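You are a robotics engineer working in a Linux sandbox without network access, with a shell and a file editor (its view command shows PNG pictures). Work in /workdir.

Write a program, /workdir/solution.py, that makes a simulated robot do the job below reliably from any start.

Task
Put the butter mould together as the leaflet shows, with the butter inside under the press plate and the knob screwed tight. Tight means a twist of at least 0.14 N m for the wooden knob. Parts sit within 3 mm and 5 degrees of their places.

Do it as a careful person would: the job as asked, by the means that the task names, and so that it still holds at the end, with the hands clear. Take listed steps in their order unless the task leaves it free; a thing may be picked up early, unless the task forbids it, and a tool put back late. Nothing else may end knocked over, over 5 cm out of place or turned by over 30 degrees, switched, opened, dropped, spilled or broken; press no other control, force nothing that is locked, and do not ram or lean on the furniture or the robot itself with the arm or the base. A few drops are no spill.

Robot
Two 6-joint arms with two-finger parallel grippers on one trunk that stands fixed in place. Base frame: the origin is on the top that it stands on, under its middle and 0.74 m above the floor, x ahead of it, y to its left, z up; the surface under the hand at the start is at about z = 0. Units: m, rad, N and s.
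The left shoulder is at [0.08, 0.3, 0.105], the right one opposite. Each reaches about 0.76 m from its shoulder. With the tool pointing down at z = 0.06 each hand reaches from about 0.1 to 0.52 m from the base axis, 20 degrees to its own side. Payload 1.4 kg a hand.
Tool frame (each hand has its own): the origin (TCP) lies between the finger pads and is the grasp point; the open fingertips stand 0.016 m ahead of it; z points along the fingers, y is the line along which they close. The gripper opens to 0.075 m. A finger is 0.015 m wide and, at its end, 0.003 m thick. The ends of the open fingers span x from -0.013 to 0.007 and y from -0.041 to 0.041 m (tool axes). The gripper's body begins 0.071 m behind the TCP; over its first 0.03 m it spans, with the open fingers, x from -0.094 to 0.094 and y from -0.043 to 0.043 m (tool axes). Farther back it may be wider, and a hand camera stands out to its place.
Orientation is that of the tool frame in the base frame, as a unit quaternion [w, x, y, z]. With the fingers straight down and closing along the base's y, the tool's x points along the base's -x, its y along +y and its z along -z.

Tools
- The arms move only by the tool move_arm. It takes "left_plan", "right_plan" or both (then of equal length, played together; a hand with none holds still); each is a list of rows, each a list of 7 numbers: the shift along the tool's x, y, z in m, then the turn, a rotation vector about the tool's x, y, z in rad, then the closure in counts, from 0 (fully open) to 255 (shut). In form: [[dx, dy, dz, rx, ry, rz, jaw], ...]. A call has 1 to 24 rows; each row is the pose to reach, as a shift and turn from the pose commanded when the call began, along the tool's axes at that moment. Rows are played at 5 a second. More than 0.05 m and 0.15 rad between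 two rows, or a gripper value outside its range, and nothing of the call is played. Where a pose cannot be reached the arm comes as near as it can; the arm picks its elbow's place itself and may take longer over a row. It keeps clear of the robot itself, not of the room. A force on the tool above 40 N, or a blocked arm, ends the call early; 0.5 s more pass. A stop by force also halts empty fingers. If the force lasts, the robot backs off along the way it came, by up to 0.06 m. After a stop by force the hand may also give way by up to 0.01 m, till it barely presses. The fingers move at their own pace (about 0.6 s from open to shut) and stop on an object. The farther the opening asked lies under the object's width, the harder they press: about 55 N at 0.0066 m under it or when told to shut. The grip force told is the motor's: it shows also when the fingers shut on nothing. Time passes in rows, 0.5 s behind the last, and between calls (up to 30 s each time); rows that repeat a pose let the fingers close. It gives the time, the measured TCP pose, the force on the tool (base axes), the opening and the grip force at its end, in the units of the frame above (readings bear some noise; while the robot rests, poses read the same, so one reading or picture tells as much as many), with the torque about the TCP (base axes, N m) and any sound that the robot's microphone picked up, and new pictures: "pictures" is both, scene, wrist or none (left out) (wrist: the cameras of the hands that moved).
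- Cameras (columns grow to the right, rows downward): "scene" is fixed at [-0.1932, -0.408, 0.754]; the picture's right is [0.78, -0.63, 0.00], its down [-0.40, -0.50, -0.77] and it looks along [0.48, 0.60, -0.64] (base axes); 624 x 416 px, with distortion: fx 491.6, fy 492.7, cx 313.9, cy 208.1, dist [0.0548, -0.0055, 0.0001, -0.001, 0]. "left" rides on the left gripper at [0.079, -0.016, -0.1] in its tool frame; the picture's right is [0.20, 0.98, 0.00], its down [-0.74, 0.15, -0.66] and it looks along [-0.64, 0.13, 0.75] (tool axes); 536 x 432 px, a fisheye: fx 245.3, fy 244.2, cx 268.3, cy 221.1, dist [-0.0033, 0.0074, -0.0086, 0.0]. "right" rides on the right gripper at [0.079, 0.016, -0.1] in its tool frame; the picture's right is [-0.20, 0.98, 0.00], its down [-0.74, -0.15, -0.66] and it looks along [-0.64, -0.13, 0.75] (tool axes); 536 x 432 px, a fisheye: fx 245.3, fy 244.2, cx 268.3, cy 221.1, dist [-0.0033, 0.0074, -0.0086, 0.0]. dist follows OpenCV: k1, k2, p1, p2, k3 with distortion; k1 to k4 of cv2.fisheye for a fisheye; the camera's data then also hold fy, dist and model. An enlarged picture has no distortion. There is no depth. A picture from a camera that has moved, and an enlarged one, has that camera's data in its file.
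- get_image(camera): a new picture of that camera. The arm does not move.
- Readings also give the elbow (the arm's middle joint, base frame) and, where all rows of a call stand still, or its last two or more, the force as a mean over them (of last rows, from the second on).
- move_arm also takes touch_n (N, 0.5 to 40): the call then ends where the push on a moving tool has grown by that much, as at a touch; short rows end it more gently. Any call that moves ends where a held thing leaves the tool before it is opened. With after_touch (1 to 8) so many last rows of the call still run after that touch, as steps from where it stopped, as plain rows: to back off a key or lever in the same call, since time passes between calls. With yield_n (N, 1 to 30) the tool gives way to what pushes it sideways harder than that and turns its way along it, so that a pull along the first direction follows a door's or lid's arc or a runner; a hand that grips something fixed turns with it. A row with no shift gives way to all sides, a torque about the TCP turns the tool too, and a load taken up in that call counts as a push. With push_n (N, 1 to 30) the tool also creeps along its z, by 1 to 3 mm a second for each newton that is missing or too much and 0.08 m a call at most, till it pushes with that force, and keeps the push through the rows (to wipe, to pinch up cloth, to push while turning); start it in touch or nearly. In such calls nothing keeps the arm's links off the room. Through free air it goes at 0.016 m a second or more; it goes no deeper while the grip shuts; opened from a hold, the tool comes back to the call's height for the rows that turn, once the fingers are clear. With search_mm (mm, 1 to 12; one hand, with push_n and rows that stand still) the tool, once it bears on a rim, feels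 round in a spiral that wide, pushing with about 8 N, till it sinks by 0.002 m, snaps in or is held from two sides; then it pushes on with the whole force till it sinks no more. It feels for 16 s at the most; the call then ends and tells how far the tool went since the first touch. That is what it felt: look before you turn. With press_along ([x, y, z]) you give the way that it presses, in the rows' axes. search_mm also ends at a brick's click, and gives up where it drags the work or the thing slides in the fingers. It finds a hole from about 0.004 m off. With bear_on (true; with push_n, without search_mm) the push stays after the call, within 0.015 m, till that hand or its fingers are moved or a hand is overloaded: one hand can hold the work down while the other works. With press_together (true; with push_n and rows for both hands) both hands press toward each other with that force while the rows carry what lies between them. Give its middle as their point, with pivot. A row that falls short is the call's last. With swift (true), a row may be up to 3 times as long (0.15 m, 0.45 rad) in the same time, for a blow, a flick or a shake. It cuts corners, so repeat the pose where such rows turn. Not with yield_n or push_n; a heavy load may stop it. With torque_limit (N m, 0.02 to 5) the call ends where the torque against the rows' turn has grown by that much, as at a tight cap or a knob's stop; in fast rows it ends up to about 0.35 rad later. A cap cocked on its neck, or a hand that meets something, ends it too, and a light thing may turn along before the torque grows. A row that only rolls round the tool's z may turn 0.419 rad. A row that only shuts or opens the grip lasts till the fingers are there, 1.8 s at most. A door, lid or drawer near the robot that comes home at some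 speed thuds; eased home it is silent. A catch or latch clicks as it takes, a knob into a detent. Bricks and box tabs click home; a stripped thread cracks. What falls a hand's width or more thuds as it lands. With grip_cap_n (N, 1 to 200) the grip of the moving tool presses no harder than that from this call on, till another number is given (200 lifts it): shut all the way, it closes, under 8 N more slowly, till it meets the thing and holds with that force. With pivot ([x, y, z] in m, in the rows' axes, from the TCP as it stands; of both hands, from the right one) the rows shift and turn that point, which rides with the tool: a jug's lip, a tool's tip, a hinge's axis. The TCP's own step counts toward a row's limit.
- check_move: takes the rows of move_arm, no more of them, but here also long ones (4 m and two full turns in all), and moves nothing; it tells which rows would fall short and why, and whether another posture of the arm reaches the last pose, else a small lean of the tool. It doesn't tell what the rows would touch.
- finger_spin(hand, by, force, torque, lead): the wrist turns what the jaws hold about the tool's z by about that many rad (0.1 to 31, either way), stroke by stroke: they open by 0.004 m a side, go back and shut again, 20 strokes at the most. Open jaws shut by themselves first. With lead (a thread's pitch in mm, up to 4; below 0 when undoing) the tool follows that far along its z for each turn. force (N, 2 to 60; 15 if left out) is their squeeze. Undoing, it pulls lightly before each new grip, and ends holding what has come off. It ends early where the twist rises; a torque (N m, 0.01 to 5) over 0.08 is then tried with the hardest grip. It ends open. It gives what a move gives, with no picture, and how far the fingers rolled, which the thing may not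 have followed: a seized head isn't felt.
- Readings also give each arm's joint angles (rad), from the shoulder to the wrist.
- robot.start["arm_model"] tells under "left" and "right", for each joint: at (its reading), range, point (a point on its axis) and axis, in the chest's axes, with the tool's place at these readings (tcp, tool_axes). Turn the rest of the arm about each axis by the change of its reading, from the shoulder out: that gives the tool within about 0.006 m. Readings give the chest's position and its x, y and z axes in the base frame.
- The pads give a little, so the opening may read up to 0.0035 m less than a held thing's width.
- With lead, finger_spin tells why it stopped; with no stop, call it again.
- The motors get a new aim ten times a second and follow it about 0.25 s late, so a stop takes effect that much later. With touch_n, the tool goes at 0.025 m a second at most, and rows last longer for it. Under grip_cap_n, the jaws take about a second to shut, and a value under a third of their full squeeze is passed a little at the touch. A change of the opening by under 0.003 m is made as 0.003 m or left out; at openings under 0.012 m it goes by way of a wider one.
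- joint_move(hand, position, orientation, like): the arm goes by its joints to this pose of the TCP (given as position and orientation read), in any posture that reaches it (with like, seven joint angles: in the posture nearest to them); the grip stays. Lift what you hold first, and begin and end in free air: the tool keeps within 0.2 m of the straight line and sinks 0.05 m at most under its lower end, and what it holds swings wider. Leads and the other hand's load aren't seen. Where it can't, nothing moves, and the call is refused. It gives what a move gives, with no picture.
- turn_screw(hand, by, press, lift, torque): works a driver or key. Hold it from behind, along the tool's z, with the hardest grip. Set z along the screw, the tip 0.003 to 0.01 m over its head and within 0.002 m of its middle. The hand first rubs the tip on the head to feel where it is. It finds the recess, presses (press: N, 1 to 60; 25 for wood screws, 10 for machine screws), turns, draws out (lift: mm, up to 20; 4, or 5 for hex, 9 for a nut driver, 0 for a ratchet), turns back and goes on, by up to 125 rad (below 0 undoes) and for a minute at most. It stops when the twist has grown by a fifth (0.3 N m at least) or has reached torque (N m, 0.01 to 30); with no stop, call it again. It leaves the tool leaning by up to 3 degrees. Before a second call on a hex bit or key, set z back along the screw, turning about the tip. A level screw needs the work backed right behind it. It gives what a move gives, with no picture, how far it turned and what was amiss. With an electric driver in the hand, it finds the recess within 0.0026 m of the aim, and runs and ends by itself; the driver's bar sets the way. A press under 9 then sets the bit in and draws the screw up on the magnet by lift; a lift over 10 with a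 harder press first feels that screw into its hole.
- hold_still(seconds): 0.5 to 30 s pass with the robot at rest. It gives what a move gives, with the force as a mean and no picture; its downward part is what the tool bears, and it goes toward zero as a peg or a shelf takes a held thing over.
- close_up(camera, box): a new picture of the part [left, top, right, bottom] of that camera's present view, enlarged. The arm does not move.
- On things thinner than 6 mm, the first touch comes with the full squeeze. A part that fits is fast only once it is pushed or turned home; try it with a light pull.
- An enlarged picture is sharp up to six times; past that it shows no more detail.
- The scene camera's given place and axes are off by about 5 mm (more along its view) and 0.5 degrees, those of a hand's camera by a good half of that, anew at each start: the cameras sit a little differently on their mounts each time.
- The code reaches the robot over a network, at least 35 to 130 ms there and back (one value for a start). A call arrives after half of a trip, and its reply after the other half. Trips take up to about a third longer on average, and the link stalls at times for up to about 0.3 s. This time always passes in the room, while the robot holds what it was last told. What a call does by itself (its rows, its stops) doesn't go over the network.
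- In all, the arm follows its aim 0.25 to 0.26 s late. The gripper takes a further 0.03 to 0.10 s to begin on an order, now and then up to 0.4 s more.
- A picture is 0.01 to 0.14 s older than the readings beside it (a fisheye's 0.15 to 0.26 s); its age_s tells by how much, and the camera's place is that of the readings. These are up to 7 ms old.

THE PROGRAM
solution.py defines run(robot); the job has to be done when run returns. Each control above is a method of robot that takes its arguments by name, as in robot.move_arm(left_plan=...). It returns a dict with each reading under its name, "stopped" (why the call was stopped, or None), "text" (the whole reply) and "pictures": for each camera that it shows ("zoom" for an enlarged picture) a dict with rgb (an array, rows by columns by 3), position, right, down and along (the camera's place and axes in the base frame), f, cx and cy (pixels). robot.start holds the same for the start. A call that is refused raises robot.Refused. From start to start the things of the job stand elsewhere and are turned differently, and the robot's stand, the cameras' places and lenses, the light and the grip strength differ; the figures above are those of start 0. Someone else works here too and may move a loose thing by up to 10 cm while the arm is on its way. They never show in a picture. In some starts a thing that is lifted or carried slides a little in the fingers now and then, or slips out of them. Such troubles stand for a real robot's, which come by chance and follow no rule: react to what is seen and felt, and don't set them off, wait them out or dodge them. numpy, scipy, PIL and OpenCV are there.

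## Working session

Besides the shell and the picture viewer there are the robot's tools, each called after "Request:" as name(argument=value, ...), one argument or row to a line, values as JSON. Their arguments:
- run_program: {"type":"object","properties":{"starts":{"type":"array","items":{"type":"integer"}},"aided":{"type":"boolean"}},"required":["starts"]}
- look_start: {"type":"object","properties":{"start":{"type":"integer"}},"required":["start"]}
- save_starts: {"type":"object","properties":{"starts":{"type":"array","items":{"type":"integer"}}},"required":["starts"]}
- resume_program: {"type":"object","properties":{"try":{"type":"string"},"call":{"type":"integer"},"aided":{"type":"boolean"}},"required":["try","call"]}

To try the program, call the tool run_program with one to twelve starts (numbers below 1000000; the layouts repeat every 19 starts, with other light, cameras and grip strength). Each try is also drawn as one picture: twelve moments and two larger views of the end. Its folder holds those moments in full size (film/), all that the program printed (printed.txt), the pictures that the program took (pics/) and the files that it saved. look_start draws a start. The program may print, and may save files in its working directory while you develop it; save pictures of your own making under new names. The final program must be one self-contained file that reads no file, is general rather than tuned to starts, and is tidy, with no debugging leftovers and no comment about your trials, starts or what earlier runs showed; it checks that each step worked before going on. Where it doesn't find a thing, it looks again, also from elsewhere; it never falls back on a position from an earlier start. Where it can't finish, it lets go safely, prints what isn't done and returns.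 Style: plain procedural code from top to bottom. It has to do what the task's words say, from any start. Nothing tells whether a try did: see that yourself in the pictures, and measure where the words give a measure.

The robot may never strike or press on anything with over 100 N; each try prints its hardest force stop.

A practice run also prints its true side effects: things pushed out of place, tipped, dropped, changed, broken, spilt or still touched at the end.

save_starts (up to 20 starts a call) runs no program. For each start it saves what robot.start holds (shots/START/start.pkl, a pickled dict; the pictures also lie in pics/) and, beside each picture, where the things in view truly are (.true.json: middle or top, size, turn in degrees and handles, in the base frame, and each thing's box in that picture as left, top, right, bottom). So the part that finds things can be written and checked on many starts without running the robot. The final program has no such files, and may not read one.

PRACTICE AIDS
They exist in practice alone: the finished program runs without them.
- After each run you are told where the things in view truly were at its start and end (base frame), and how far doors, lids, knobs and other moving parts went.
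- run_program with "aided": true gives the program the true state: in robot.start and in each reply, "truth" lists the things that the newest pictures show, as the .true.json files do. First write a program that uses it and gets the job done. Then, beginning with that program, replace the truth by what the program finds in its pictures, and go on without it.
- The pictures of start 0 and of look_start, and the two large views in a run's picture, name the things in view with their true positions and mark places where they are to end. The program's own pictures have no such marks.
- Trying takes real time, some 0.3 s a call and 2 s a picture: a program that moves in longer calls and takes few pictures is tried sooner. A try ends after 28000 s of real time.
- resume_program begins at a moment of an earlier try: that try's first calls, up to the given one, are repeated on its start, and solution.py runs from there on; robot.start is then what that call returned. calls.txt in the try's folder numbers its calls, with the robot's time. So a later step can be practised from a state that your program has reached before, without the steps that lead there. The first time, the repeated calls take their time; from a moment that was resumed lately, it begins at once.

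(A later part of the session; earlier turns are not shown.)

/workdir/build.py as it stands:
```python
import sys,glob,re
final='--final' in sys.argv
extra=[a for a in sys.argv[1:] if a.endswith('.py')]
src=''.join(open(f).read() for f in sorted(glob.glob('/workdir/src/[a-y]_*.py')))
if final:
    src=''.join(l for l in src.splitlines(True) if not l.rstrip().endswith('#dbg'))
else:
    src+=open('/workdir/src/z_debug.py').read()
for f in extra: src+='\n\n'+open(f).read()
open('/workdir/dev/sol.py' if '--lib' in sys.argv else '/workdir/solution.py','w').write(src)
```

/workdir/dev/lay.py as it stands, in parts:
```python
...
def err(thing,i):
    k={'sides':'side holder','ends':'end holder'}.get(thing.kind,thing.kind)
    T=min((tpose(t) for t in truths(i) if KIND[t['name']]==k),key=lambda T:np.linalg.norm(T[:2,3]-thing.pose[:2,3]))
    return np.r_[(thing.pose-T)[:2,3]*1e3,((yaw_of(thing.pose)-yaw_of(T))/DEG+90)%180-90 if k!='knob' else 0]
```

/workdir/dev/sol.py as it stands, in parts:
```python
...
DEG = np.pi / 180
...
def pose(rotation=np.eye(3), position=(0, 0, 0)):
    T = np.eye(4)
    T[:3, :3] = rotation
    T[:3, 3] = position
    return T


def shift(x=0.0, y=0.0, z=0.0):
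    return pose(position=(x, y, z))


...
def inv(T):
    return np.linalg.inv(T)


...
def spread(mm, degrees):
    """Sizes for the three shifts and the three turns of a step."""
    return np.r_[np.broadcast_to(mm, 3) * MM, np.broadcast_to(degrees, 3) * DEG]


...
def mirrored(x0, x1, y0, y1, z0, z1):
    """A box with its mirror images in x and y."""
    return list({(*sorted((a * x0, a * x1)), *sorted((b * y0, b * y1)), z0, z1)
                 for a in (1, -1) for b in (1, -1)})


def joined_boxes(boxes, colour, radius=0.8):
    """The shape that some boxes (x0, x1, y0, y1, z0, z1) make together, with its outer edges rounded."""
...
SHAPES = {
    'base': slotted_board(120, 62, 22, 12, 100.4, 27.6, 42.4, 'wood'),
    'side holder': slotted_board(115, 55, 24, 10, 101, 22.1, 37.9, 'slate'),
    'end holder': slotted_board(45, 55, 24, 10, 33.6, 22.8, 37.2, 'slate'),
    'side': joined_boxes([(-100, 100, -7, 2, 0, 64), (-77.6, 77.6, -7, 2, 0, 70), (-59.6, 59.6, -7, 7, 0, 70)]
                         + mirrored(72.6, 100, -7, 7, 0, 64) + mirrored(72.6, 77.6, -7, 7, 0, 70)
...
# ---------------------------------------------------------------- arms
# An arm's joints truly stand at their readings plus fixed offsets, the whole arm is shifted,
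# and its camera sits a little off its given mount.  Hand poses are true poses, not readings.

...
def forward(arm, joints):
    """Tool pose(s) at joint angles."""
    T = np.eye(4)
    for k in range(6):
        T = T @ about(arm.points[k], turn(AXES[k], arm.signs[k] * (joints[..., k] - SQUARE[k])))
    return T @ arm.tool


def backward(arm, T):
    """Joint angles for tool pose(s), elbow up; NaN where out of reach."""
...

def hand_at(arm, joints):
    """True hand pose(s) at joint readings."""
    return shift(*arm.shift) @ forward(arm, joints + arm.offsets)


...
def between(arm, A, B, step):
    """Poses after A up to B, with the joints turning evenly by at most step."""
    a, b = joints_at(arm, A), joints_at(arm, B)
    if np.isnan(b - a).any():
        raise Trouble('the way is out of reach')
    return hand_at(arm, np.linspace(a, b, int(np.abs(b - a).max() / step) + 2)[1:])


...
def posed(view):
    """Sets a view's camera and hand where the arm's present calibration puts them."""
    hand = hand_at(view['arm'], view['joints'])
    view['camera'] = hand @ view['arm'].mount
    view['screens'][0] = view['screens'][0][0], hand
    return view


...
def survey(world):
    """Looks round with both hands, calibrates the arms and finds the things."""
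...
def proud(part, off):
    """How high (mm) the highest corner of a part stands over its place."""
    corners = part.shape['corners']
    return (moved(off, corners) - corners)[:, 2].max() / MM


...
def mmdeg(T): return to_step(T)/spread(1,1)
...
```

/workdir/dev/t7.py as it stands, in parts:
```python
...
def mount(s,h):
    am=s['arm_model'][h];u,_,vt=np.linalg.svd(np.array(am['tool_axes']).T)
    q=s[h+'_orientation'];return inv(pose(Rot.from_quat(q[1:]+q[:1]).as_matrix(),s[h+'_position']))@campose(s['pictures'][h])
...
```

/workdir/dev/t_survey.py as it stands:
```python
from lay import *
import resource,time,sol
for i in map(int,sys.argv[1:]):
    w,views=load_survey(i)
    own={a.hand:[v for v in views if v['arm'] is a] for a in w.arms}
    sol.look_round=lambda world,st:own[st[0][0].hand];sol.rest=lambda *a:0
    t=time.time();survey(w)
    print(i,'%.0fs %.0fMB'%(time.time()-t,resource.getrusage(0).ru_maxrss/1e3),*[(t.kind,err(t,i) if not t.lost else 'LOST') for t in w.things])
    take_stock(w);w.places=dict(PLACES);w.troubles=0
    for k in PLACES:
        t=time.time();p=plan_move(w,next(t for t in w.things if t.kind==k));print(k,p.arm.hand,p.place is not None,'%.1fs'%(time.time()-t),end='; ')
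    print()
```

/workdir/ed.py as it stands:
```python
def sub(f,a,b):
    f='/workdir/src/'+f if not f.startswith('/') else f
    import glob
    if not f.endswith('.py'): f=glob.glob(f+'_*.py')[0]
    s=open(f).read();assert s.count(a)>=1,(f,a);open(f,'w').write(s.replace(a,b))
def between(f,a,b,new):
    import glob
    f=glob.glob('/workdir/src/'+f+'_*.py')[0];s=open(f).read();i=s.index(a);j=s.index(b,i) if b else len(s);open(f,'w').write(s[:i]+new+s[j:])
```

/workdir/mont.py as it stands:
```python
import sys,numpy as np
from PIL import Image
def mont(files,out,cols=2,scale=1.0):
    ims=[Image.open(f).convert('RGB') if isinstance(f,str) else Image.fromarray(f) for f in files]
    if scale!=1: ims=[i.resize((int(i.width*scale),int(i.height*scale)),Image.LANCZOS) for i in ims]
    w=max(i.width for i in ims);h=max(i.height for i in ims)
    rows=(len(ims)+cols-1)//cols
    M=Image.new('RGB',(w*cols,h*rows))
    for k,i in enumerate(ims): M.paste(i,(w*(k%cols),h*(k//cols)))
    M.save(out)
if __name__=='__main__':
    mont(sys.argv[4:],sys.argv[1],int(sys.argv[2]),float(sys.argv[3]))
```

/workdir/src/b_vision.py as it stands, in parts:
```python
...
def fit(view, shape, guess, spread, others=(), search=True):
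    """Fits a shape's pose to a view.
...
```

```bash
cd /workdir; cut -c1-260 runs/024_start0/full.txt
```

```text
[-0.249  0.216  1.519  1.268  1.588  0.22 ]
[-0.57  0.78  0.75  1.25  1.52 -0.76] err [ 0.001 -0.015  0.022 -0.017  0.001  0.003] [0.4724, 0.59, 0.1272] [0.6, -0.4, 0.8] [0.03, 0.0, 0.01] []
[-0.57  0.78  0.75  1.35  1.52 -0.76] err [ 0.    -0.007  0.006 -0.004  0.001 -0.002] [0.4519, 0.5773, 0.1228] [0.4, 1.3, 1.2] [-0.01, 0.04, 0.02] []
[-0.57  0.78  0.75  1.42  1.52 -0.76] err [ 0.    -0.007  0.004 -0.051 -0.    -0.003] [0.4476, 0.5744, 0.1225] [-0.5, -0.4, -0.9] [0.07, -0.05, 0.03] []
[-0.57  0.78  0.75  1.5   1.52 -0.76] err [ 0.003 -0.007 -0.009 -0.127 -0.002 -0.002] [0.4493, 0.5739, 0.1259] [1.4, 1.1, -0.1] [0.13, -0.16, -0.02] []

[-0.57  0.78  0.75  1.25  1.52  0.  ] err [ 0.002 -0.007  0.01  -0.005 -0.003 -0.006] [0.4788, 0.557, 0.123] [0.9, 0.8, -0.4] [-0.03, -0.01, -0.01] []
[-0.57  0.78  0.75  1.35  1.52  0.  ] err [ 0.002 -0.003 -0.017  0.006 -0.002 -0.002] [0.46, 0.545, 0.1249] [-0.8, -0.2, -0.3] [0.02, -0.01, -0.03] []
[-0.57  0.78  0.75  1.42  1.52  0.  ] err [ 0.003  0.006 -0.035 -0.059  0.002  0.001] [0.4615, 0.5461, 0.1253] [-1.1, -1.0, -2.0] [0.03, -0.1, 0.03] []
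[-0.57  0.78  0.75  1.5   1.52  0.  ] err [ 0.005  0.006 -0.018 -0.13   0.004  0.002] [0.4578, 0.5426, 0.121] [-3.9, -2.1, -2.7] [0.13, -0.22, 0.02] []

[-0.57  0.78  0.75  1.25  1.52  0.76] err [ 0.001  0.001 -0.009  0.007 -0.005 -0.005] [0.5047, 0.537, 0.1303] [0.0, 0.3, -0.5] [-0.01, 0.02, -0.01] []
[-0.57  0.78  0.75  1.35  1.52  0.76] err [ 0.004 -0.001  0.    -0.003 -0.001  0.   ] [0.4857, 0.5242, 0.1246] [-0.2, 1.3, -0.3] [0.01, 0.0, -0.02] []
[-0.57  0.78  0.75  1.42  1.52  0.76] err [ 0.004 -0.002  0.005 -0.05  -0.001  0.004] [0.4806, 0.5209, 0.1232] [0.5, -0.3, -0.5] [-0.01, -0.06, -0.04] []
[-0.57  0.78  0.75  1.5   1.52  0.76] err [ 0.004 -0.009  0.014 -0.132  0.001  0.   ] [0.4794, 0.5203, 0.1239] [1.9, 2.0, 0.7] [0.08, -0.13, -0.02] []

[-0.9   0.78  0.75  1.25  1.52 -0.76] err [ 0.001 -0.001 -0.009  0.01  -0.003 -0.   ] [0.3563, 0.7068, 0.1279] [0.2, -1.4, 0.2] [0.0, -0.04, 0.03] []
[-0.9   0.78  0.75  1.35  1.52 -0.76] err [-0.001 -0.004 -0.014  0.008 -0.004 -0.002] [0.3414, 0.6897, 0.126] [-0.6, -1.6, -1.1] [0.03, 0.02, 0.0] []
[-0.9   0.78  0.75  1.42  1.52 -0.76] err [-0.001 -0.004  0.006 -0.023 -0.002 -0.004] [0.333, 0.6798, 0.1201] [-0.4, 0.5, -0.1] [0.06, 0.02, 0.03] []
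[-0.9   0.78  0.75  1.5   1.52 -0.76] err [-0.002 -0.001 -0.017 -0.098 -0.004 -0.008] [0.3345, 0.6823, 0.1243] [0.9, 1.4, 0.4] [0.12, -0.12, -0.02] []

[-0.9   0.55  1.    1.25  1.52 -0.76] err [-0.003 -0.002 -0.007  0.008 -0.011 -0.008] [0.3239, 0.6675, 0.1591] [0.4, -0.2, 0.4] [-0.04, -0.02, -0.03] []
[-0.9   0.55  1.    1.35  1.52 -0.76] err [-0.001 -0.007  0.005 -0.006 -0.003 -0.004] [0.3094, 0.6494, 0.1542] [0.5, 2.1, -0.5] [0.01, 0.02, 0.02] []
[-0.9   0.55  1.    1.42  1.52 -0.76] err [ 0.002 -0.007  0.01  -0.005  0.    -0.   ] [0.2988, 0.6347, 0.1517] [-0.1, 0.4, -0.2] [0.02, -0.02, -0.04] []
[-0.9   0.55  1.    1.5   1.52 -0.76] err [ 0.001 -0.012  0.011 -0.059 -0.     0.   ] [0.2944, 0.6297, 0.1533] [-0.6, -0.4, 0.0] [0.06, -0.09, 0.04] []

[-0.9   0.3   1.25  1.25  1.52 -0.76] err [ 0.    -0.004  0.007  0.003 -0.005  0.001] [0.2863, 0.6188, 0.1832] [0.2, -0.4, -0.3] [-0.02, -0.01, 0.03] []
[-0.9   0.3   1.25  1.35  1.52 -0.76] err [-0.002 -0.006  0.007 -0.003 -0.003  0.001] [0.2713, 0.6015, 0.1804] [-1.1, -0.4, -0.4] [0.02, -0.01, 0.02] []
[-0.9   0.3   1.25  1.42  1.52 -0.76] err [-0.    -0.01   0.01  -0.01   0.003  0.001] [0.2609, 0.5893, 0.1796] [0.6, 0.3, 0.6] [-0.01, 0.0, 0.01] []
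[-0.9   0.3   1.25  1.5   1.52 -0.76] err [-0.002 -0.009  0.007 -0.032 -0.001 -0.002] [0.2524, 0.5786, 0.1796] [0.9, 0.4, -0.6] [-0.01, -0.03, 0.0] []

[-0.9   0.85  0.62  1.25  1.52  0.  ] err [ 0.002  0.007 -0.012  0.01  -0.009 -0.002] [0.3879, 0.6956, 0.1262] [-1.3, -1.8, -1.6] [0.02, -0.05, -0.02] []
[-0.9   0.85  0.62  1.35  1.52  0.  ] err [ 0.001  0.003 -0.016  0.004 -0.005 -0.   ] [0.3732, 0.6791, 0.1248] [-0.4, -1.1, 0.3] [0.02, -0.01, 0.0] []
[-0.9   0.85  0.62  1.42  1.52  0.  ] err [ 0.001  0.009 -0.018 -0.049 -0.002 -0.   ] [0.3707, 0.6765, 0.1218] [0.0, 1.2, -0.9] [0.06, -0.02, -0.05] []
[-0.9   0.85  0.62  1.5   1.52  0.  ] err [ 0.003 -0.002 -0.016 -0.139  0.001  0.001] [0.3722, 0.6778, 0.1267] [-1.1, -1.6, -1.3] [0.19, -0.15, -0.03] []
```

```bash
cd /workdir/dev; cat > t_a.py <<'E'
from lay import *
np.set_printoptions(precision=3)
n,w=pickle.load(open('../runs/022_start0/end2.pkl','rb'));a=w.arms[0]
print(a.shift,a.limits)
import re
for l in open('../runs/024_start0/full.txt'):
    m=re.findall(r'\[([^\]]*)\]',l)
    if len(m)>2:
        q=np.array(m[0].split(),float);e=np.array(m[1].split(),float)
        if e[3]<-.02: print(q+e,backward(a,hand_at(a,q+e)))
E
python3 t_a.py
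```

```text
[ 0.028  0.002 -0.008] [[-2.583  3.019]
 [-1.536  2.059]
 [ 0.035  3.054]
 [-1.536  1.536]
 [ 0.035  3.107]
 [-2.059  2.059]]
[-0.57   0.773  0.754  1.369  1.52  -0.763] [-0.542    nan    nan    nan  1.504 -0.751]
[-0.567  0.773  0.741  1.373  1.518 -0.762] [-0.539    nan    nan    nan  1.502 -0.75 ]
[-0.567  0.786  0.715  1.361  1.522  0.001] [-0.54     nan    nan    nan  1.507  0.013]
[-0.565  0.786  0.732  1.37   1.524  0.002] [-0.538    nan    nan    nan  1.508  0.014]
[-0.566  0.778  0.755  1.37   1.519  0.764] [-0.539    nan    nan    nan  1.503  0.776]
[-0.566  0.771  0.764  1.368  1.521  0.76 ] [-0.538  1.045  0.276  1.691  1.505  0.772]
[-0.901  0.776  0.756  1.397  1.518 -0.764] [-0.858  0.93   0.503  1.605  1.502 -0.736]
[-0.902  0.779  0.733  1.402  1.516 -0.768] [-0.859  0.943  0.461  1.619  1.501 -0.74 ]
[-0.899  0.538  1.011  1.441  1.52  -0.76 ] [-0.85   0.633  0.888  1.577  1.502 -0.726]
[-0.902  0.291  1.257  1.468  1.519 -0.762] [-0.845  0.366  1.184  1.574  1.5   -0.72 ]
[-0.899  0.859  0.602  1.371  1.518  0.   ] [-0.857    nan    nan    nan  1.506  0.026]
[-0.897  0.848  0.604  1.361  1.521  0.001] [-0.855    nan    nan    nan  1.51   0.027]
```

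```bash
cd /workdir/dev; cat > t_a.py <<'E'
from lay import *
np.set_printoptions(precision=3)
n,w=pickle.load(open('../runs/022_start0/end2.pkl','rb'));a=w.arms[0]
import re
Q=[]
for l in open('../runs/024_start0/full.txt'):
    m=re.findall(r'\[([^\]]*)\]',l)
    if len(m)>2:
        q=np.array(m[0].split(),float);e=np.array(m[1].split(),float)
        if e[3]<-.02: Q.append(q+e)
def J(q):
    T=forward(a,q);c=[]
    for k in range(6):
        U=forward(a,q+1e-5*np.eye(6)[k]);c.append(np.r_[U[:3,3]-T[:3,3],Rotation.from_matrix(U[:3,:3]@T[:3,:3].T).as_rotvec()]/1e-5)
    return np.array(c).T
for lam in (0,.01,.02,.03,.05):
    for mode in 'BOC':
        out=[]
        for q in Q:
            t=q+(a.offsets if mode=='O' else 0)
            for it in range(20 if mode=='C' else 1):
                j=J(t);t=q+a.offsets+j.T@np.linalg.solve(j@j.T+lam**2*np.eye(6),np.r_[a.shift,0,0,0])
            out.append(t[3])
        print(lam,mode,np.array(out))
E
python3 t_a.py
```

```text
0 B [1.574 1.581 1.576 1.582 1.576 1.572 1.569 1.577 1.57  1.571 1.583 1.571]
0 O [1.575 1.581 1.577 1.583 1.577 1.572 1.569 1.576 1.569 1.569 1.584 1.572]
0 C [1.714 1.516 2.118 1.468 1.57  1.419 1.534 1.641 1.59  1.579 0.671 1.631]
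0.01 B [1.57  1.576 1.57  1.577 1.572 1.567 1.566 1.573 1.569 1.57  1.574 1.562]
0.01 O [1.57  1.576 1.571 1.578 1.572 1.568 1.565 1.573 1.568 1.569 1.575 1.563]
0.01 C [1.094 1.775 1.507 1.513 1.09  1.127 1.725 1.398 1.588 1.578 1.693 1.692]
0.02 B [1.558 1.563 1.556 1.563 1.56  1.556 1.558 1.564 1.567 1.57  1.554 1.542]
0.02 O [1.558 1.563 1.556 1.564 1.56  1.556 1.557 1.563 1.566 1.568 1.553 1.542]
0.02 C [1.621 1.623 1.606 1.62  1.624 1.623 1.603 1.61  1.582 1.577 1.572 1.561]
0.03 B [1.542 1.547 1.537 1.546 1.544 1.541 1.547 1.552 1.564 1.569 1.532 1.521]
0.03 O [1.542 1.546 1.537 1.546 1.544 1.541 1.546 1.551 1.563 1.567 1.531 1.52 ]
0.03 C [1.565 1.567 1.554 1.566 1.567 1.565 1.565 1.569 1.575 1.575 1.534 1.524]
0.05 B [1.513 1.516 1.505 1.515 1.515 1.512 1.527 1.531 1.556 1.566 1.5   1.489]
0.05 O [1.512 1.516 1.504 1.514 1.514 1.512 1.526 1.53  1.555 1.565 1.498 1.488]
0.05 C [1.515 1.518 1.505 1.516 1.517 1.515 1.53  1.534 1.562 1.571 1.498 1.488]
```

```bash
cd /workdir; python3 - <<'E'
from ed import *
sub('c','''# An arm's joints truly stand at their readings plus fixed offsets, the whole arm is shifted,
# and its camera sits a little off its given mount.  Hand poses are true poses, not readings.''','''# An arm's joints truly stand at their readings plus fixed offsets, plus what shifts the tool by a
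# fixed step, and its camera sits a little off its given mount.  Hand poses are true poses, not readings.''')
between('c','def hand_at',None,'''def true_joints(arm, joints):
    """The angles at which the joints stand at their readings."""
    nudged = backward(arm, shift(*arm.shift / 100) @ forward(arm, joints))
    return joints + arm.offsets + 100 * (nudged - joints)


def hand_at(arm, joints):
    """True hand pose(s) at joint readings."""
    return forward(arm, true_joints(arm, joints))


def joints_at(arm, T, rounds=8):
    """Joint readings at true hand pose(s)."""
    joints = backward(arm, shift(*-arm.shift) @ T) - arm.offsets
    for _ in range(rounds):
        joints = joints + backward(arm, T) - true_joints(arm, joints)
    return joints


def hand_pose(arm):
    return hand_at(arm, arm.joints)


def slack(arm, T):
    """How far (rad) the joints and their readings stay from their limits, and the elbow from straight, at hand pose(s)."""
    joints = np.array([backward(arm, T), joints_at(arm, T, 0)])
    room = np.minimum(joints - arm.limits[:, 0], arm.limits[:, 1] - joints).min(-1)
    return np.nan_to_num(np.minimum(room, joints[..., 2] - 0.55).min(0), nan=-1.0)
''')
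sub('d','''    a, b = joints_at(arm, A), joints_at(arm, B)''','''    a, b = backward(arm, A), backward(arm, B)''')
sub('d','return hand_at(arm, np.linspace(a, b,','return forward(arm, np.linspace(a, b,')
E
python3 build.py --lib; cd dev; cat > t_survey2.py <<'E'
from lay import *
import time,sol,glob
for d in sys.argv[1:]:
    i=int(d.split('start')[1]);V=pickle.load(open(f'../runs/{d}/survey.pkl','rb'))
    w=SimpleNamespace(arms=[V[0]['arm'],V[-1]['arm']],things=[])
    for a in w.arms: a.offsets=np.zeros(6);a.shift=np.zeros(3);a.mount=a.given_mount
    own={a.hand:[posed(v) for v in V if v['arm'] is a] for a in w.arms}
    sol.look_round=lambda world,st:own[st[0][0].hand];sol.rest=lambda *a:0
    t=time.time();survey(w)
    print(d,'%.0fs'%(time.time()-t),*[(t.kind,err(t,i).round(1).tolist() if not t.lost else 'LOST') for t in w.things],[(a.offsets/DEG,a.shift*1e3) for a in w.arms],flush=True)
E
python3 t_survey.py 0 > o1.txt & python3 t_survey2.py 022_start0; wait; cat o1.txt
```

```text
022_start0 99s ('base', [0.6, 1.3, 0.0]) ('sides', [2.5, 1.8, -0.7]) ('ends', [2.2, 1.7, -0.1]) ('butter', [-2.2, 0.7, -0.5]) ('knob', [-2.7, 0.8, 0.0]) ('plate', [-1.4, -0.4, -0.2]) ('clamp', [-1.2, 2.6, -0.7]) ('clamp', [-2.1, -0.7, 0.0]) [(array([ 0. ,  0.2, -0.2,  6.6, -1.2, -0.9]), array([27.6,  3.4, -5.1])), (array([ 1.4,  0.2, -0.1,  0.7,  4. ,  1.8]), array([0.2, 2.2, 1.6]))]
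0 89s 317MB ('base', array([1.8, 1.2, 0. ])) ('sides', array([ 3.6,  2.1, -0.8])) ('ends', array([3.8, 2.3, 0.1])) ('butter', array([-0.7,  0.6, -0.4])) ('knob', array([-1.6,  0.8,  0. ])) ('plate', array([-0.5, -0.7, -0.4])) ('clamp', array([ 0.2,  2.6, -0.8])) ('clamp', array([-0.7, -1.3, -0.1]))
side left True 0.1s; end left True 0.0s; clamp left True 0.2s; butter left True 0.1s; plate right False 0.2s; knob left True 1.3s; 
```

```bash
cd /workdir/runs; ls 022_start3/v*insp_clamp* 022_start5/v*insp_butter*; python3 ../mont.py ../pics/a.png 1 0.95 $(ls 022_start3/v*insp_clamp* | head -1) $(ls 022_start5/v*insp_butter* | head -1)
```

```text
022_start3/v042_insp_clamp.jpg
022_start5/v048_insp_butter.jpg
022_start5/v049_insp_butter.jpg
022_start5/v050_insp_butter.jpg
022_start5/v051_insp_butter.jpg
022_start5/v052_insp_butter.jpg
```

View /workdir/pics/a.png

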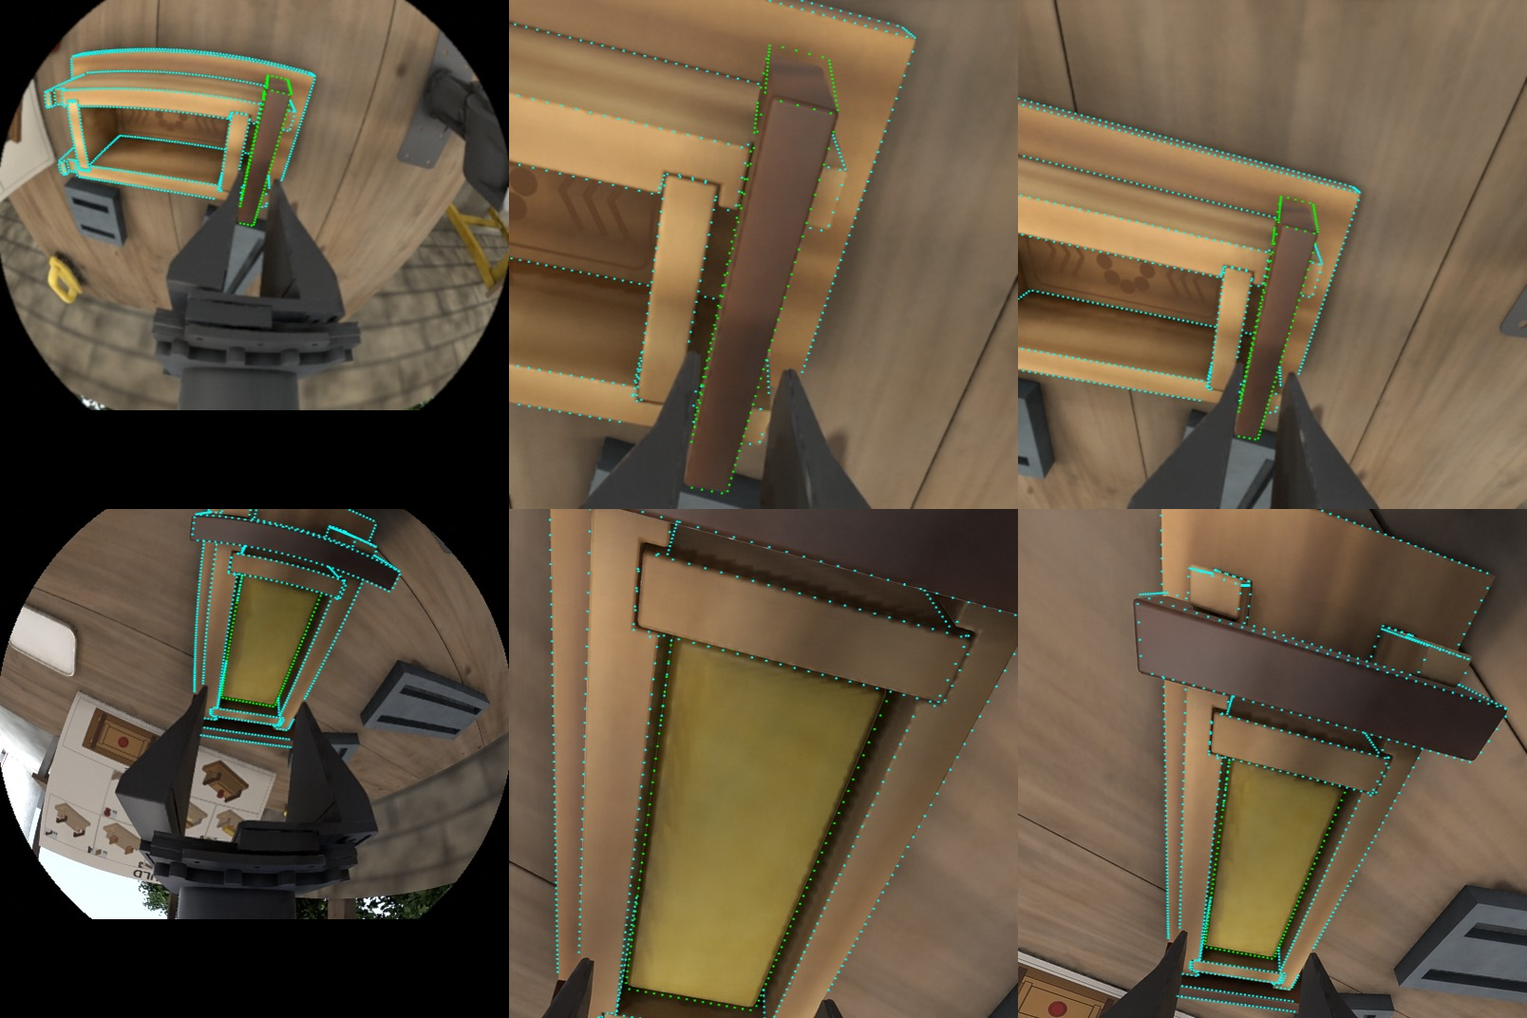

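```bash
cd /workdir/dev; ls ../runs/019*/k*insp* | wc -l; python3 - <<'E'
from lay import *
import glob
f=sorted(glob.glob('../runs/019_start6/k*insp*'))[0]
d=pickle.load(open(f,'rb'));print([type(x) for x in d]); print(d[0].keys() if isinstance(d[0],dict) else d[0])
f=sorted(glob.glob('../runs/019_start6/k*'));print(f)
E
```

```text
29
[<class 'dict'>, <class 'str'>, <class 'dict'>, <class 'numpy.ndarray'>, <class 'numpy.ndarray'>, <class 'list'>]
dict_keys(['pictures', 'arm', 'joints', 'hand', 'camera', 'screens'])
['../runs/019_start6/k004_load.pkl', '../runs/019_start6/k004_work.pkl', '../runs/019_start6/k005_load.pkl', '../runs/019_start6/k005_work.pkl', '../runs/019_start6/k006_load.pkl', '../runs/019_start6/k006_work.pkl', '../runs/019_start6/k007_insp.pkl', '../runs/019_start6/k011_load.pkl', '../runs/019_start6/k011_work.pkl', '../runs/019_start6/k012_load.pkl', '../runs/019_start6/k012_work.pkl', '../runs/019_start6/k013_load.pkl', '../runs/019_start6/k013_work.pkl', '../runs/019_start6/k014_insp.pkl', '../runs/019_start6/k018_load.pkl', '../runs/019_start6/k018_work.pkl', '../runs/019_start6/k019_load.pkl', '../runs/019_start6/k019_work.pkl', '../runs/019_start6/k020_load.pkl', '../runs/019_start6/k020_work.pkl', '../runs/019_start6/k021_insp.pkl', '../runs/019_start6/k025_load.pkl', '../runs/019_start6/k025_work.pkl', '../runs/019_start6/k026_load.pkl', '../runs/019_start6/k026_work.pkl', '../runs/019_start6/k027_load.pkl', '../runs/019_start6/k027_work.pkl', '../runs/019_start6/k028_insp.pkl', '../runs/019_start6/k031_load.pkl', '../runs/019_start6/k031_work.pkl', '../runs/019_start6/k032_load.pkl', '../runs/019_start6/k032_work.pkl', '../runs/019_start6/k033_load.pkl', '../runs/019_start6/k033_work.pkl', '../runs/019_start6/k034_load.pkl', '../runs/019_start6/k034_work.pkl',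 '../runs/019_start6/k035_load.pkl', '../runs/019_start6/k035_work.pkl', '../runs/019_start6/k036_load.pkl', '../runs/019_start6/k036_work.pkl', '../runs/019_start6/k037_insp.pkl', '../runs/019_start6/k040_load.pkl', '../runs/019_start6/k042_load.pkl', '../runs/019_start6/k042_work.pkl', '../runs/019_start6/k043_load.pkl', '../runs/019_start6/k043_work.pkl', '../runs/019_start6/k044_load.pkl', '../runs/019_start6/k044_work.pkl', '../runs/019_start6/k045_insp.pkl', '../runs/019_start6/k048_load.pkl', '../runs/019_start6/k048_work.pkl', '../runs/019_start6/k049_load.pkl', '../runs/019_start6/k049_work.pkl', '../runs/019_start6/k050_load.pkl', '../runs/019_start6/k050_work.pkl', '../runs/019_start6/k051_load.pkl', '../runs/019_start6/k051_work.pkl', '../runs/019_start6/k052_insp.pkl', '../runs/019_start6/k055_load.pkl', '../runs/019_start6/k055_work.pkl', '../runs/019_start6/k056_load.pkl', '../runs/019_start6/k056_work.pkl', '../runs/019_start6/k057_load.pkl', '../runs/019_start6/k057_work.pkl', '../runs/019_start6/k058_load.pkl', '../runs/019_start6/k058_work.pkl', '../runs/019_start6/k059_insp.pkl', '../runs/019_start6/k062_load.pkl', '../runs/019_start6/k062_work.pkl', '../runs/019_start6/k063_load.pkl', '../runs/019_start6/k063_work.pkl', '../runs/019_start6/k064_load.pkl', '../runs/019_start6/k064_work.pkl', '../runs/019_start6/k065_insp.pkl', '../runs/019_start6/k066_insp.pkl', '../runs/019_start6/knob1.pkl']
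```

```bash
cd /workdir/dev; cat > t_insp.py <<'E'
from lay import *
import glob
def load_insp():
    for f in sorted(glob.glob('../runs/019*/k*insp*')+glob.glob('../runs/02[2-9]*/k*insp*')+glob.glob('../runs/0[3-9]*/k*insp*')):
        d=pickle.load(open(f,'rb'));v,kind,ms,mp,place=d[:5];tr=d[-1];P=mp@place
        t=[(round((t['foot_top_z'][0]-place[2,3])*1e3),t.get('tilt')) for t in tr if kind in t['name'] and 'holder' not in t['name'] and 'dish' not in t['name'] and np.linalg.norm(t['centre'][:2]-P[:2,3])<.025]
        yield f[8:23],v,kind,ms,mp,place,t
CL={r:joined_boxes([(-55, 55, -7, 7, 25, 40)] + mirrored(43, 55, -7, 7, 0, 40), 'walnut',r) for r in (.8,1.5,2.2)}
if __name__=='__main__':
  for f,v,kind,ms,mp,place,t in sorted(load_insp(),key=lambda x:x[2]):
    mp=fit(v,ms,mp,spread((3,3,1.5),(.5,.5,1.3)))['pose'];P=mp@place
    print(f,kind,t)
    for shape in (CL.values() if kind=='clamp' else [SHAPES[kind]]):
      for sp in (spread((2,1.5,3),(1,2,.7)),spread((.08,1,3),(1,2,.7)),spread((.08,1,3),(.2,.2,.7))):
        r=fit(v,shape,shift(z=.008*(kind=='knob'))@P,sp,[(ms,mp)]);off=inv(P)@r['pose']
        print('    %.2f %4.1f'%(r['match'],proud(SimpleNamespace(shape=shape),off)),'%-32s'%mmdeg(off),end='')
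      print()
E
python3 t_insp.py
```

```text
019_start6/k052 butter [(0, 0)]
    0.72  3.4 [-3.4  1.   3.3 -0.3  0.  -0.3]     0.58  4.3 [ 0.   0.6  1.8 -0.8  2.2 -0.2]     0.60  3.4 [ 0.   1.2  3.4 -0.   0.  -0.3] 
019_start9/k076 butter [(0, 0)]
    0.62 10.1 [-4.8 -0.6  7.5  0.2  2.5  0.5]     0.44  9.7 [-0.1 -1.   9.3 -0.1 -0.4  0.4]     0.46  9.4 [-0.  -0.9  9.2  0.   0.1  0.3] 
022_start5/k048 butter [(-1, 0)]
    0.71  7.9 [ 6.4  1.7  7.2 -0.9 -0.3 -0.4]     0.58  2.2 [ 0.1 -0.3  1.6 -1.4 -0.1 -0.3]     0.61  2.0 [ 0.1  0.5  1.7 -0.4 -0.1 -0.5] 
022_start5/k049 butter [(-1, 0)]
    0.69  8.2 [ 6.4  1.6  7.2 -1.  -0.6 -0.3]     0.50  2.2 [ 0.   0.   1.4 -1.4 -0.2  0.2]     0.62  2.0 [ 0.1  0.5  1.7 -0.3 -0.1 -0.6] 
022_start5/k050 butter [(-1, 0)]
    0.69  8.3 [ 6.3  1.6  7.2 -1.1 -0.7 -0.3]     0.51  2.0 [-0.   0.1  1.3 -1.2 -0.2  0.1]     0.63  2.0 [ 0.1  0.5  1.7 -0.3 -0.2 -0.6] 
022_start5/k051 butter [(-1, 0)]
    0.70  8.3 [ 6.3  1.6  7.2 -1.  -0.7 -0.3]     0.50  2.4 [ 0.  -0.   1.5 -1.6 -0.3  0.4]     0.64  2.0 [ 0.1  0.5  1.7 -0.3 -0.2 -0.6] 
022_start5/k052 butter [(-1, 0)]
    0.68  8.1 [ 6.4  1.6  7.2 -1.  -0.5 -0.4]     0.53  2.0 [-0.   0.1  1.4 -1.2 -0.2  0.1]     0.64  2.0 [ 0.1  0.5  1.7 -0.3 -0.1 -0.6] 
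019_start5/k034 clamp [(0, 0)]
    0.58  0.5 [-0.1  0.1  0.3  0.5 -0.2 -0.2]     0.58  0.6 [-0.   0.1  0.3  0.5 -0.3 -0.2]     0.58  0.6 [-0.  -0.   0.4  0.3 -0.2 -0.2] 
    0.57  1.2 [ 0.3  0.3  1.   0.7 -0.  -0.3]     0.57  1.0 [ 0.1  0.2  0.8  0.7  0.1 -0.3]     0.57  1.0 [ 0.1  0.1  0.8  0.5  0.1 -0.2] 
    0.53  2.2 [ 0.6  0.4  1.9  0.8 -0.3 -0.3]     0.51  1.4 [ 0.2  0.4  1.2  1.   0.1 -0.3]     0.50  1.2 [ 0.2 -0.3  1.1  0.1  0.1 -0.3] 
019_start6/k037 clamp [(0, 0)]
    0.53  0.9 [ 0.9 -0.1  0.9  0.1  0.  -0.1]     0.50  0.9 [ 0.1 -0.2  0.1  0.1  0.8 -0.2]     0.50  0.5 [ 0.1 -0.3  0.2 -0.   0.3 -0.2] 
    0.53  1.7 [ 1.2  0.1  1.6  0.3  0.1 -0.1]     0.47  1.6 [ 0.1  0.   0.6  0.4  1.  -0.3]     0.46  0.9 [ 0.1 -0.1  0.6  0.2  0.2 -0.1] 
    0.50  2.7 [ 1.6  0.2  2.5  0.4 -0.1 -0.1]     0.44  1.8 [ 0.1  0.1  1.1  0.6  0.7 -0.2]     0.44  1.4 [ 0.1 -0.1  1.1  0.3  0.2 -0.1] 
019_start6/k045 clamp [(0, 0)]
    0.52 -0.5 [-0.4  0.6 -1.  -1.  -0.4 -0.1]     0.53 -0.4 [ 0.   0.6 -1.2 -1.  -0.8 -0.2]     0.50 -0.8 [-0.1  0.9 -1.2 -0.5 -0.3 -0.1] 
    0.60 -2.0 [-0.4  4.  -2.4  3.6 -0.  -0.1]     0.52  0.5 [-0.   0.4 -0.5 -1.3 -0.9 -0.2]     0.49 -1.5 [-0.1  1.5 -1.9 -0.  -0.4 -0.1] 
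    0.60 -1.3 [-0.5  3.9 -1.8  3.5  0.1 -0. ]     0.60 -0.4 [ 0.   3.8 -1.4  3.4 -0.6 -0.1]     0.46 -4.4 [-0.   2.5 -4.5  0.6  0.   0.1] 
019_start9/k038 clamp [(0, 0)]
    0.64 -0.7 [ 0.  -0.5 -0.8  0.6  0.1  0.4]     0.64 -0.6 [ 0.  -0.5 -0.8  0.6  0.1  0.4]     0.63 -0.6 [ 0.  -0.6 -0.7  0.4  0.   0.4] 
    0.63  0.3 [-0.3 -0.4 -0.1  0.7 -0.3  0.5]     0.63  0.2 [-0.1 -0.4 -0.3  0.8 -0.4  0.5]     0.62  0.1 [-0.1 -0.6 -0.3  0.5 -0.3  0.5] 
    0.59  1.0 [-0.7 -0.4  0.7  0.7 -0.2  0.5]     0.60  1.3 [-0.1 -0.3 -0.1  1.  -1.2  0.6]     0.56  0.4 [-0.2 -0.8  0.   0.3 -0.4  0.5] 
019_start9/k069 clamp [(0, 0)]
    0.56  0.9 [-0.2 -0.2  0.3  0.3 -0.6  0.5]     0.55  0.8 [-0.1 -0.2  0.2  0.3 -0.7  0.5]     0.55  0.6 [-0.1 -0.2  0.1  0.3 -0.6  0.5] 
    0.51  1.5 [-1.1 -0.   0.9  0.5 -0.6  0.5]     0.47  1.1 [-0.1 -0.2  0.1  0.4 -1.   0.5]     0.47 -0.3 [-0.1 -0.3 -0.6  0.4 -0.3  0.5] 
    0.47  1.9 [-1.8  0.   1.3  0.5 -0.6  0.4]     0.40  1.5 [-0.1 -0.5  0.5  0.1 -1.   0.5]     0.39 -1.3 [-0.1 -1.3 -1.4  0.2  0.  -0.3] 
022_start3/k042 clamp [(0, 0)]
    0.39  2.4 [ 0.2 -0.3  0.9 -1.3 -1.4  0.4]     0.48  1.6 [-0.   0.1  0.4 -0.4 -1.2  0. ]     0.50  0.7 [-0.1  0.2  0.2 -0.2 -0.5 -0.1] 
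    0.44  9.3 [ 3.1 -0.1  5.2 -1.9 -4.   0.5]     0.47  2.0 [-0.   0.2  0.8 -0.1 -1.2  0. ]     0.49  0.7 [-0.   0.3  0.6  0.  -0.1 -0.1] 
    0.40  6.1 [ 2.4 -0.   4.2 -1.6 -1.8  0.5]     0.49  1.3 [ 0.   0.6  1.1  0.5  0.2 -0.2]     0.48  1.2 [ 0.   0.4  1.1  0.2  0.1 -0.1] 
022_start5/k034 clamp [(0, 0)]
    0.60 -0.3 [ 0.  -0.6 -0.6  0.7 -0.2 -0.1]     0.60 -0.3 [ 0.  -0.6 -0.6  0.7 -0.2 -0.1]     0.59 -0.3 [ 0.  -0.8 -0.5  0.5 -0.1 -0.1] 
    0.60  0.3 [ 0.3 -0.5  0.2  0.9  0.  -0.1]     0.58  0.2 [ 0.1 -0.5 -0.1  1.   0.2 -0.1]     0.58  0.2 [ 0.1 -0.7 -0.1  0.6  0.2 -0.1] 
    0.55  1.3 [ 0.7 -0.3  1.1  1.1 -0.1 -0.1]     0.53  1.3 [ 0.1 -0.3  0.2  1.3  1.  -0.2]     0.50  0.2 [ 0.1 -1.2  0.1 -0.   0.2 -0.1] 
022_start5/k040 clamp [(0, 0)]
    0.58  1.3 [-1.1 -0.4  1.1 -0.3  0.2  0.4]     0.55  0.9 [-0.1 -0.3  0.1 -0.3 -0.7  0.2]     0.55  0.7 [-0.2 -0.2  0.1 -0.2 -0.6  0.2] 
    0.59  2.0 [-1.4 -0.7  1.9 -0.6 -0.   0.3]     0.53  1.7 [-0.1 -0.6  0.5 -0.8 -1.2  0.1]     0.51  0.8 [-0.1 -0.3  0.7 -0.3 -0.1  0.3] 
    0.56  3.1 [-1.7 -0.8  2.7 -0.7  0.2  0.3]     0.45  3.0 [-0.1 -0.8  0.6 -1.2 -2.4 -0.1]     0.48  1.3 [-0.1 -0.4  1.1 -0.5 -0.1  0.3] 
019_start5/k021 end [(0, 0)]
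    0.52  1.1 [ 2.4  1.   0.5  0.1 -1.  -0.1]     0.49  1.8 [0.  0.9 1.5 0.1 0.4 0.1]           0.44  1.8 [ 0.   0.9  1.7  0.2 -0.1  0.1] 
019_start5/k028 end [(0, 0)]
    0.51  0.6 [ 1.5  0.7  0.2 -0.4 -0.6 -0.2]     0.49  1.3 [ 0.   0.6  1.2 -0.3  0.1 -0. ]     0.49  1.4 [ 0.   0.6  1.3 -0.3  0.1 -0. ] 
019_start6/k021 end [(0, 0)]
    0.56 -1.0 [-1.   0.  -1.2 -0.1 -0.4  0. ]     0.57  0.2 [-0.   0.2 -0.2 -0.1 -0.8  0.1]     0.55  0.3 [ 0.   0.3  0.2 -0.   0.2 -0. ] 
019_start6/k028 end [(0, 0)]
    0.37  1.7 [-1.7 -0.8  0.6  0.2  1.9 -0.9]     0.35  2.4 [ 0.  -0.7  1.8  0.   1.  -0.8]     0.33  0.7 [ 0.  -0.8  0.6  0.1  0.2 -0.6] 
019_start9/k022 end [(0, 0)]
    0.58  1.4 [-1.7 -0.   0.5 -0.6  1.5 -0.1]     0.51  1.0 [-0.   0.   0.7 -0.6  0.4  0.1]     0.53  0.9 [ 0.   0.1  0.6 -0.5  0.3  0.1] 
019_start9/k032 end [(0, 0)]
    0.51  0.8 [-1.3  0.8  0.1 -0.4  1.2 -0.3]     0.46  1.3 [ 0.   0.8  0.9 -0.5  0.6 -0.1]     0.47  0.1 [ 0.   0.9 -0.1 -0.3  0.2 -0. ] 
022_start3/k027 end [(0, 0)]
    0.65  0.9 [-0.1  0.2  0.8 -0.5  0.1 -0.4]     0.65  1.0 [ 0.   0.2  0.9 -0.5  0.1 -0.4]     0.64  0.9 [ 0.   0.4  0.8 -0.3  0.  -0.3] 
022_start3/k034 end [(0, 0)]
    0.59 -0.1 [-1.7  0.7 -0.4 -0.3  0.5 -0.3]     0.55  0.7 [-0.   0.8  0.6 -0.4 -0.1 -0.1]     0.55  0.7 [-0.   0.9  0.6 -0.3 -0.1 -0.1] 
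022_start5/k021 end [(0, 0)]
    0.48  0.4 [ 2.4  0.7 -0.6 -0.5 -1.7 -0.4]     0.44  1.4 [ 0.   0.6  1.  -0.4 -0.5 -0.3]     0.44 -0.1 [ 0.   0.8 -0.1 -0.3 -0.1 -0.3] 
022_start5/k028 end [(0, 0)]
    0.51  0.4 [ 1.   0.2  0.  -0.6 -0.6 -0.1]     0.50  0.8 [ 0.   0.2  0.7 -0.5 -0.1  0. ]     0.49  0.8 [ 0.   0.2  0.8 -0.4 -0.1  0. ] 
022_start7/k025 end [(0, 0)]
    0.57  0.8 [-0.3  0.7  0.3  0.2 -0.7 -0.2]     0.56  0.0 [-0.   0.7 -0.1  0.1 -0.1 -0.1]     0.56 -0.0 [-0.   0.7 -0.1  0.1 -0.1 -0.1] 
019_start6/k065 knob [(0, 0)]
    0.60  0.9 [-0.6 -0.6  0.8 -0.1 -0.5  0. ]     0.54  2.6 [-0.1 -1.1  2.4  0.  -0.7 -0. ]     0.54  2.8 [-0.2 -1.2  2.7  0.1 -0.3  0. ] 
019_start6/k066 knob [(0, 0)]
    0.59  1.3 [-0.   0.9  1.1  0.1 -0.4  0. ]     0.58  1.4 [-0.   0.9  1.2  0.  -0.4  0.1]     0.58  1.3 [-0.   0.9  1.3  0.  -0.3  0.1] 
019_start9/k102 knob [(0, 0)]
    0.61  0.0 [ 1.9 -0.9 -0.   0.2  0.2  0.1]     0.40  1.8 [-0.3 -1.8  0.7 -0.6  3.8  0. ]     0.30  4.0 [ 0.2 -3.4  3.8  0.4  0.5 -0. ] 
019_start9/k103 knob [(0, 0)]
    0.60  0.4 [ 0.3 -0.4  0.2 -0.  -0.6  0. ]     0.60  0.0 [ 0.1 -0.3 -0.1 -0.1 -0.6  0. ]     0.59  0.1 [ 0.1 -0.3 -0.  -0.  -0.4  0.1] 
019_start6/k059 plate [(0, 0)]
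    0.69  0.5 [-0.2  0.4  0.1 -0.5  0.2 -0.2]     0.68  0.9 [ 0.1  0.4  0.5 -0.5 -0.2 -0.3]     0.68  0.8 [ 0.1  0.5  0.5 -0.1 -0.2 -0.3] 
019_start9/k086 plate [(0, 0)]
    0.65  3.1 [-0.2  0.8  0.6 -0.   2.4 -0. ]     0.64  3.2 [-0.1  0.8  0.8 -0.2  2.2 -0. ]     0.66 -0.9 [ 0.3  0.9 -1.4  0.2  0.5  0. ] 
019_start3/k007 side [(0, 0)]
    0.53 -0.1 [ 1.7  0.8 -1.5  0.3 -0.8  0. ]     0.53 -2.7 [-0.1  0.5 -3.8 -0.2  0.7  0.3]     0.52 -2.7 [ 0.   0.7 -3.7 -0.   0.6  0.3] 
019_start3/k016 side [(0, 0)]
    0.59 -0.1 [-0.7  0.1 -0.3  0.  -0.1 -0.1]     0.56  1.1 [-0.1  0.3 -0.1  0.2 -0.7 -0.1]     0.56  0.8 [-0.1  0.2 -0.2  0.1 -0.6 -0.1] 
019_start5/k007 side [(0, 0)]
    0.62  1.2 [ 0.7 -0.9 -0.5 -1.1 -0.9 -0. ]     0.61  0.8 [ 0.1 -0.4  0.1 -0.6 -0.4  0.1]     0.60  0.7 [ 0.   0.1  0.1 -0.2 -0.3  0.1] 
019_start5/k014 side [(0, 0)]
    0.59  0.9 [-0.8  0.2  0.7 -0.1 -0.1 -0.3]     0.57  3.5 [-0.2  0.1  1.4 -0.3 -1.2 -0.2]     0.56  1.9 [-0.2  0.4  0.9 -0.1 -0.6 -0.3] 
019_start6/k007 side [(0, 0)]
    0.67  0.9 [ 0.4 -0.5 -0.5 -1.1 -0.7  0. ]     0.67  0.6 [ 0.  -0.2 -0.2 -0.9 -0.4  0. ]     0.65  0.5 [-0.   0.6  0.  -0.2 -0.3  0.1] 
019_start6/k014 side [(0, 0)]
    0.67  2.3 [-0.  -0.4  0.5 -1.1 -1.  -0.1]     0.67  2.3 [-0.  -0.3  0.4 -1.  -1.  -0.1]     0.64  2.1 [-0.1  0.4  0.7 -0.3 -0.7 -0. ] 
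019_start7/k010 side [(0, 0)]
    0.42  1.0 [-0.1  0.1  0.1 -0.5  0.5  0. ]     0.43  0.9 [-0.  -0.   0.2 -0.6  0.4  0. ]     0.43  0.7 [ 0.   0.4  0.2 -0.2  0.3  0. ] 
019_start7/k017 side [(0, 0)]
    0.36  0.4 [ 0.  -0.7 -0.5 -0.5  0.4 -0.1]     0.36  0.5 [-0.  -0.6 -0.4 -0.5  0.5 -0.1]     0.35  0.1 [ 0.  -0.2 -0.6 -0.1  0.4 -0.1] 
019_start9/k007 side [(0, 0)]
    0.75  1.5 [ 0.7 -0.6 -0.3 -1.2 -0.9  0.2]     0.72  0.8 [ 0.1 -0.1  0.  -0.8 -0.4  0.2]     0.70  0.7 [-0.   0.7  0.1 -0.1 -0.3  0.3] 
019_start9/k015 side [(0, 0)]
    0.76  0.6 [-1.4  0.4 -0.1  0.4  0.4 -0.3]     0.73  1.1 [-0.1  0.2 -0.1  0.2 -0.7 -0.2]     0.73  1.5 [-0.2  0.1  0.6  0.1 -0.6 -0.2] 
022_start0/k007 side [(0, 0)]
    0.61  1.0 [ 0.5 -1.1 -0.7 -1.3 -0.9 -0.4]     0.60  0.3 [ 0.1 -0.6 -0.6 -0.9 -0.5 -0.3]     0.59  0.2 [-0.   0.2 -0.4 -0.2 -0.4 -0.2] 
022_start0/k016 side [(0, 0)]
    0.61  0.4 [ 0.   0.2  0.  -0.3 -0.2 -0.1]     0.60  0.3 [-0.   0.1  0.  -0.4 -0.2 -0.1]     0.60  0.2 [-0.   0.4 -0.  -0.2 -0.1 -0.1] 
022_start3/k008 side [(0, 0)]
    0.57 -0.3 [ 0.9  0.9 -1.8  0.6 -0.8 -0.1]     0.56 -0.7 [ 0.  -0.3 -0.9 -0.3 -0.1  0. ]     0.56 -0.8 [ 0.   0.  -0.9 -0.  -0.1  0. ] 
022_start3/k018 side [(0, 0)]
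    0.58 -1.3 [-0.9 -0.3 -1.7  0.9  0.2 -0. ]     0.55  0.1 [-0.1  0.1 -0.9  1.1 -0.5  0. ]     0.54  0.0 [-0.1 -1.  -0.7  0.1 -0.4  0. ] 
022_start5/k007 side [(0, 0)]
    0.64  0.4 [ 0.6 -0.7 -1.1 -0.5 -0.8 -0.1]     0.63  0.0 [ 0.1 -0.3 -0.6 -0.1 -0.3 -0.1]     0.62 -0.0 [ 0.  -0.2 -0.5 -0.  -0.3 -0. ] 
022_start5/k014 side [(0, 0)]
    0.63  0.1 [-0.4  0.2 -0.1  0.1  0.1 -0.1]     0.61  1.0 [-0.1  0.2  0.3  0.1 -0.4 -0. ]     0.61  0.7 [-0.1  0.1  0.3  0.  -0.3 -0. ] 
022_start7/k007 side [(0, 0)]
    0.46  0.2 [-0.3 -0.  -0.8 -0.6  0.5 -0.2]     0.46  0.1 [-0.  -0.  -0.5 -0.6  0.3 -0.1]     0.46 -0.1 [-0.   0.5 -0.5 -0.2  0.3 -0.2] 
022_start7/k018 side [(0, 0)]
    0.37  0.3 [-0.4  0.  -0.4 -0.4  0.4 -0.1]     0.37 -0.5 [-0.   0.1 -0.7 -0.4  0.1 -0.1]     0.37 -0.6 [-0.   0.5 -0.8 -0.1  0.1 -0.1] 
```

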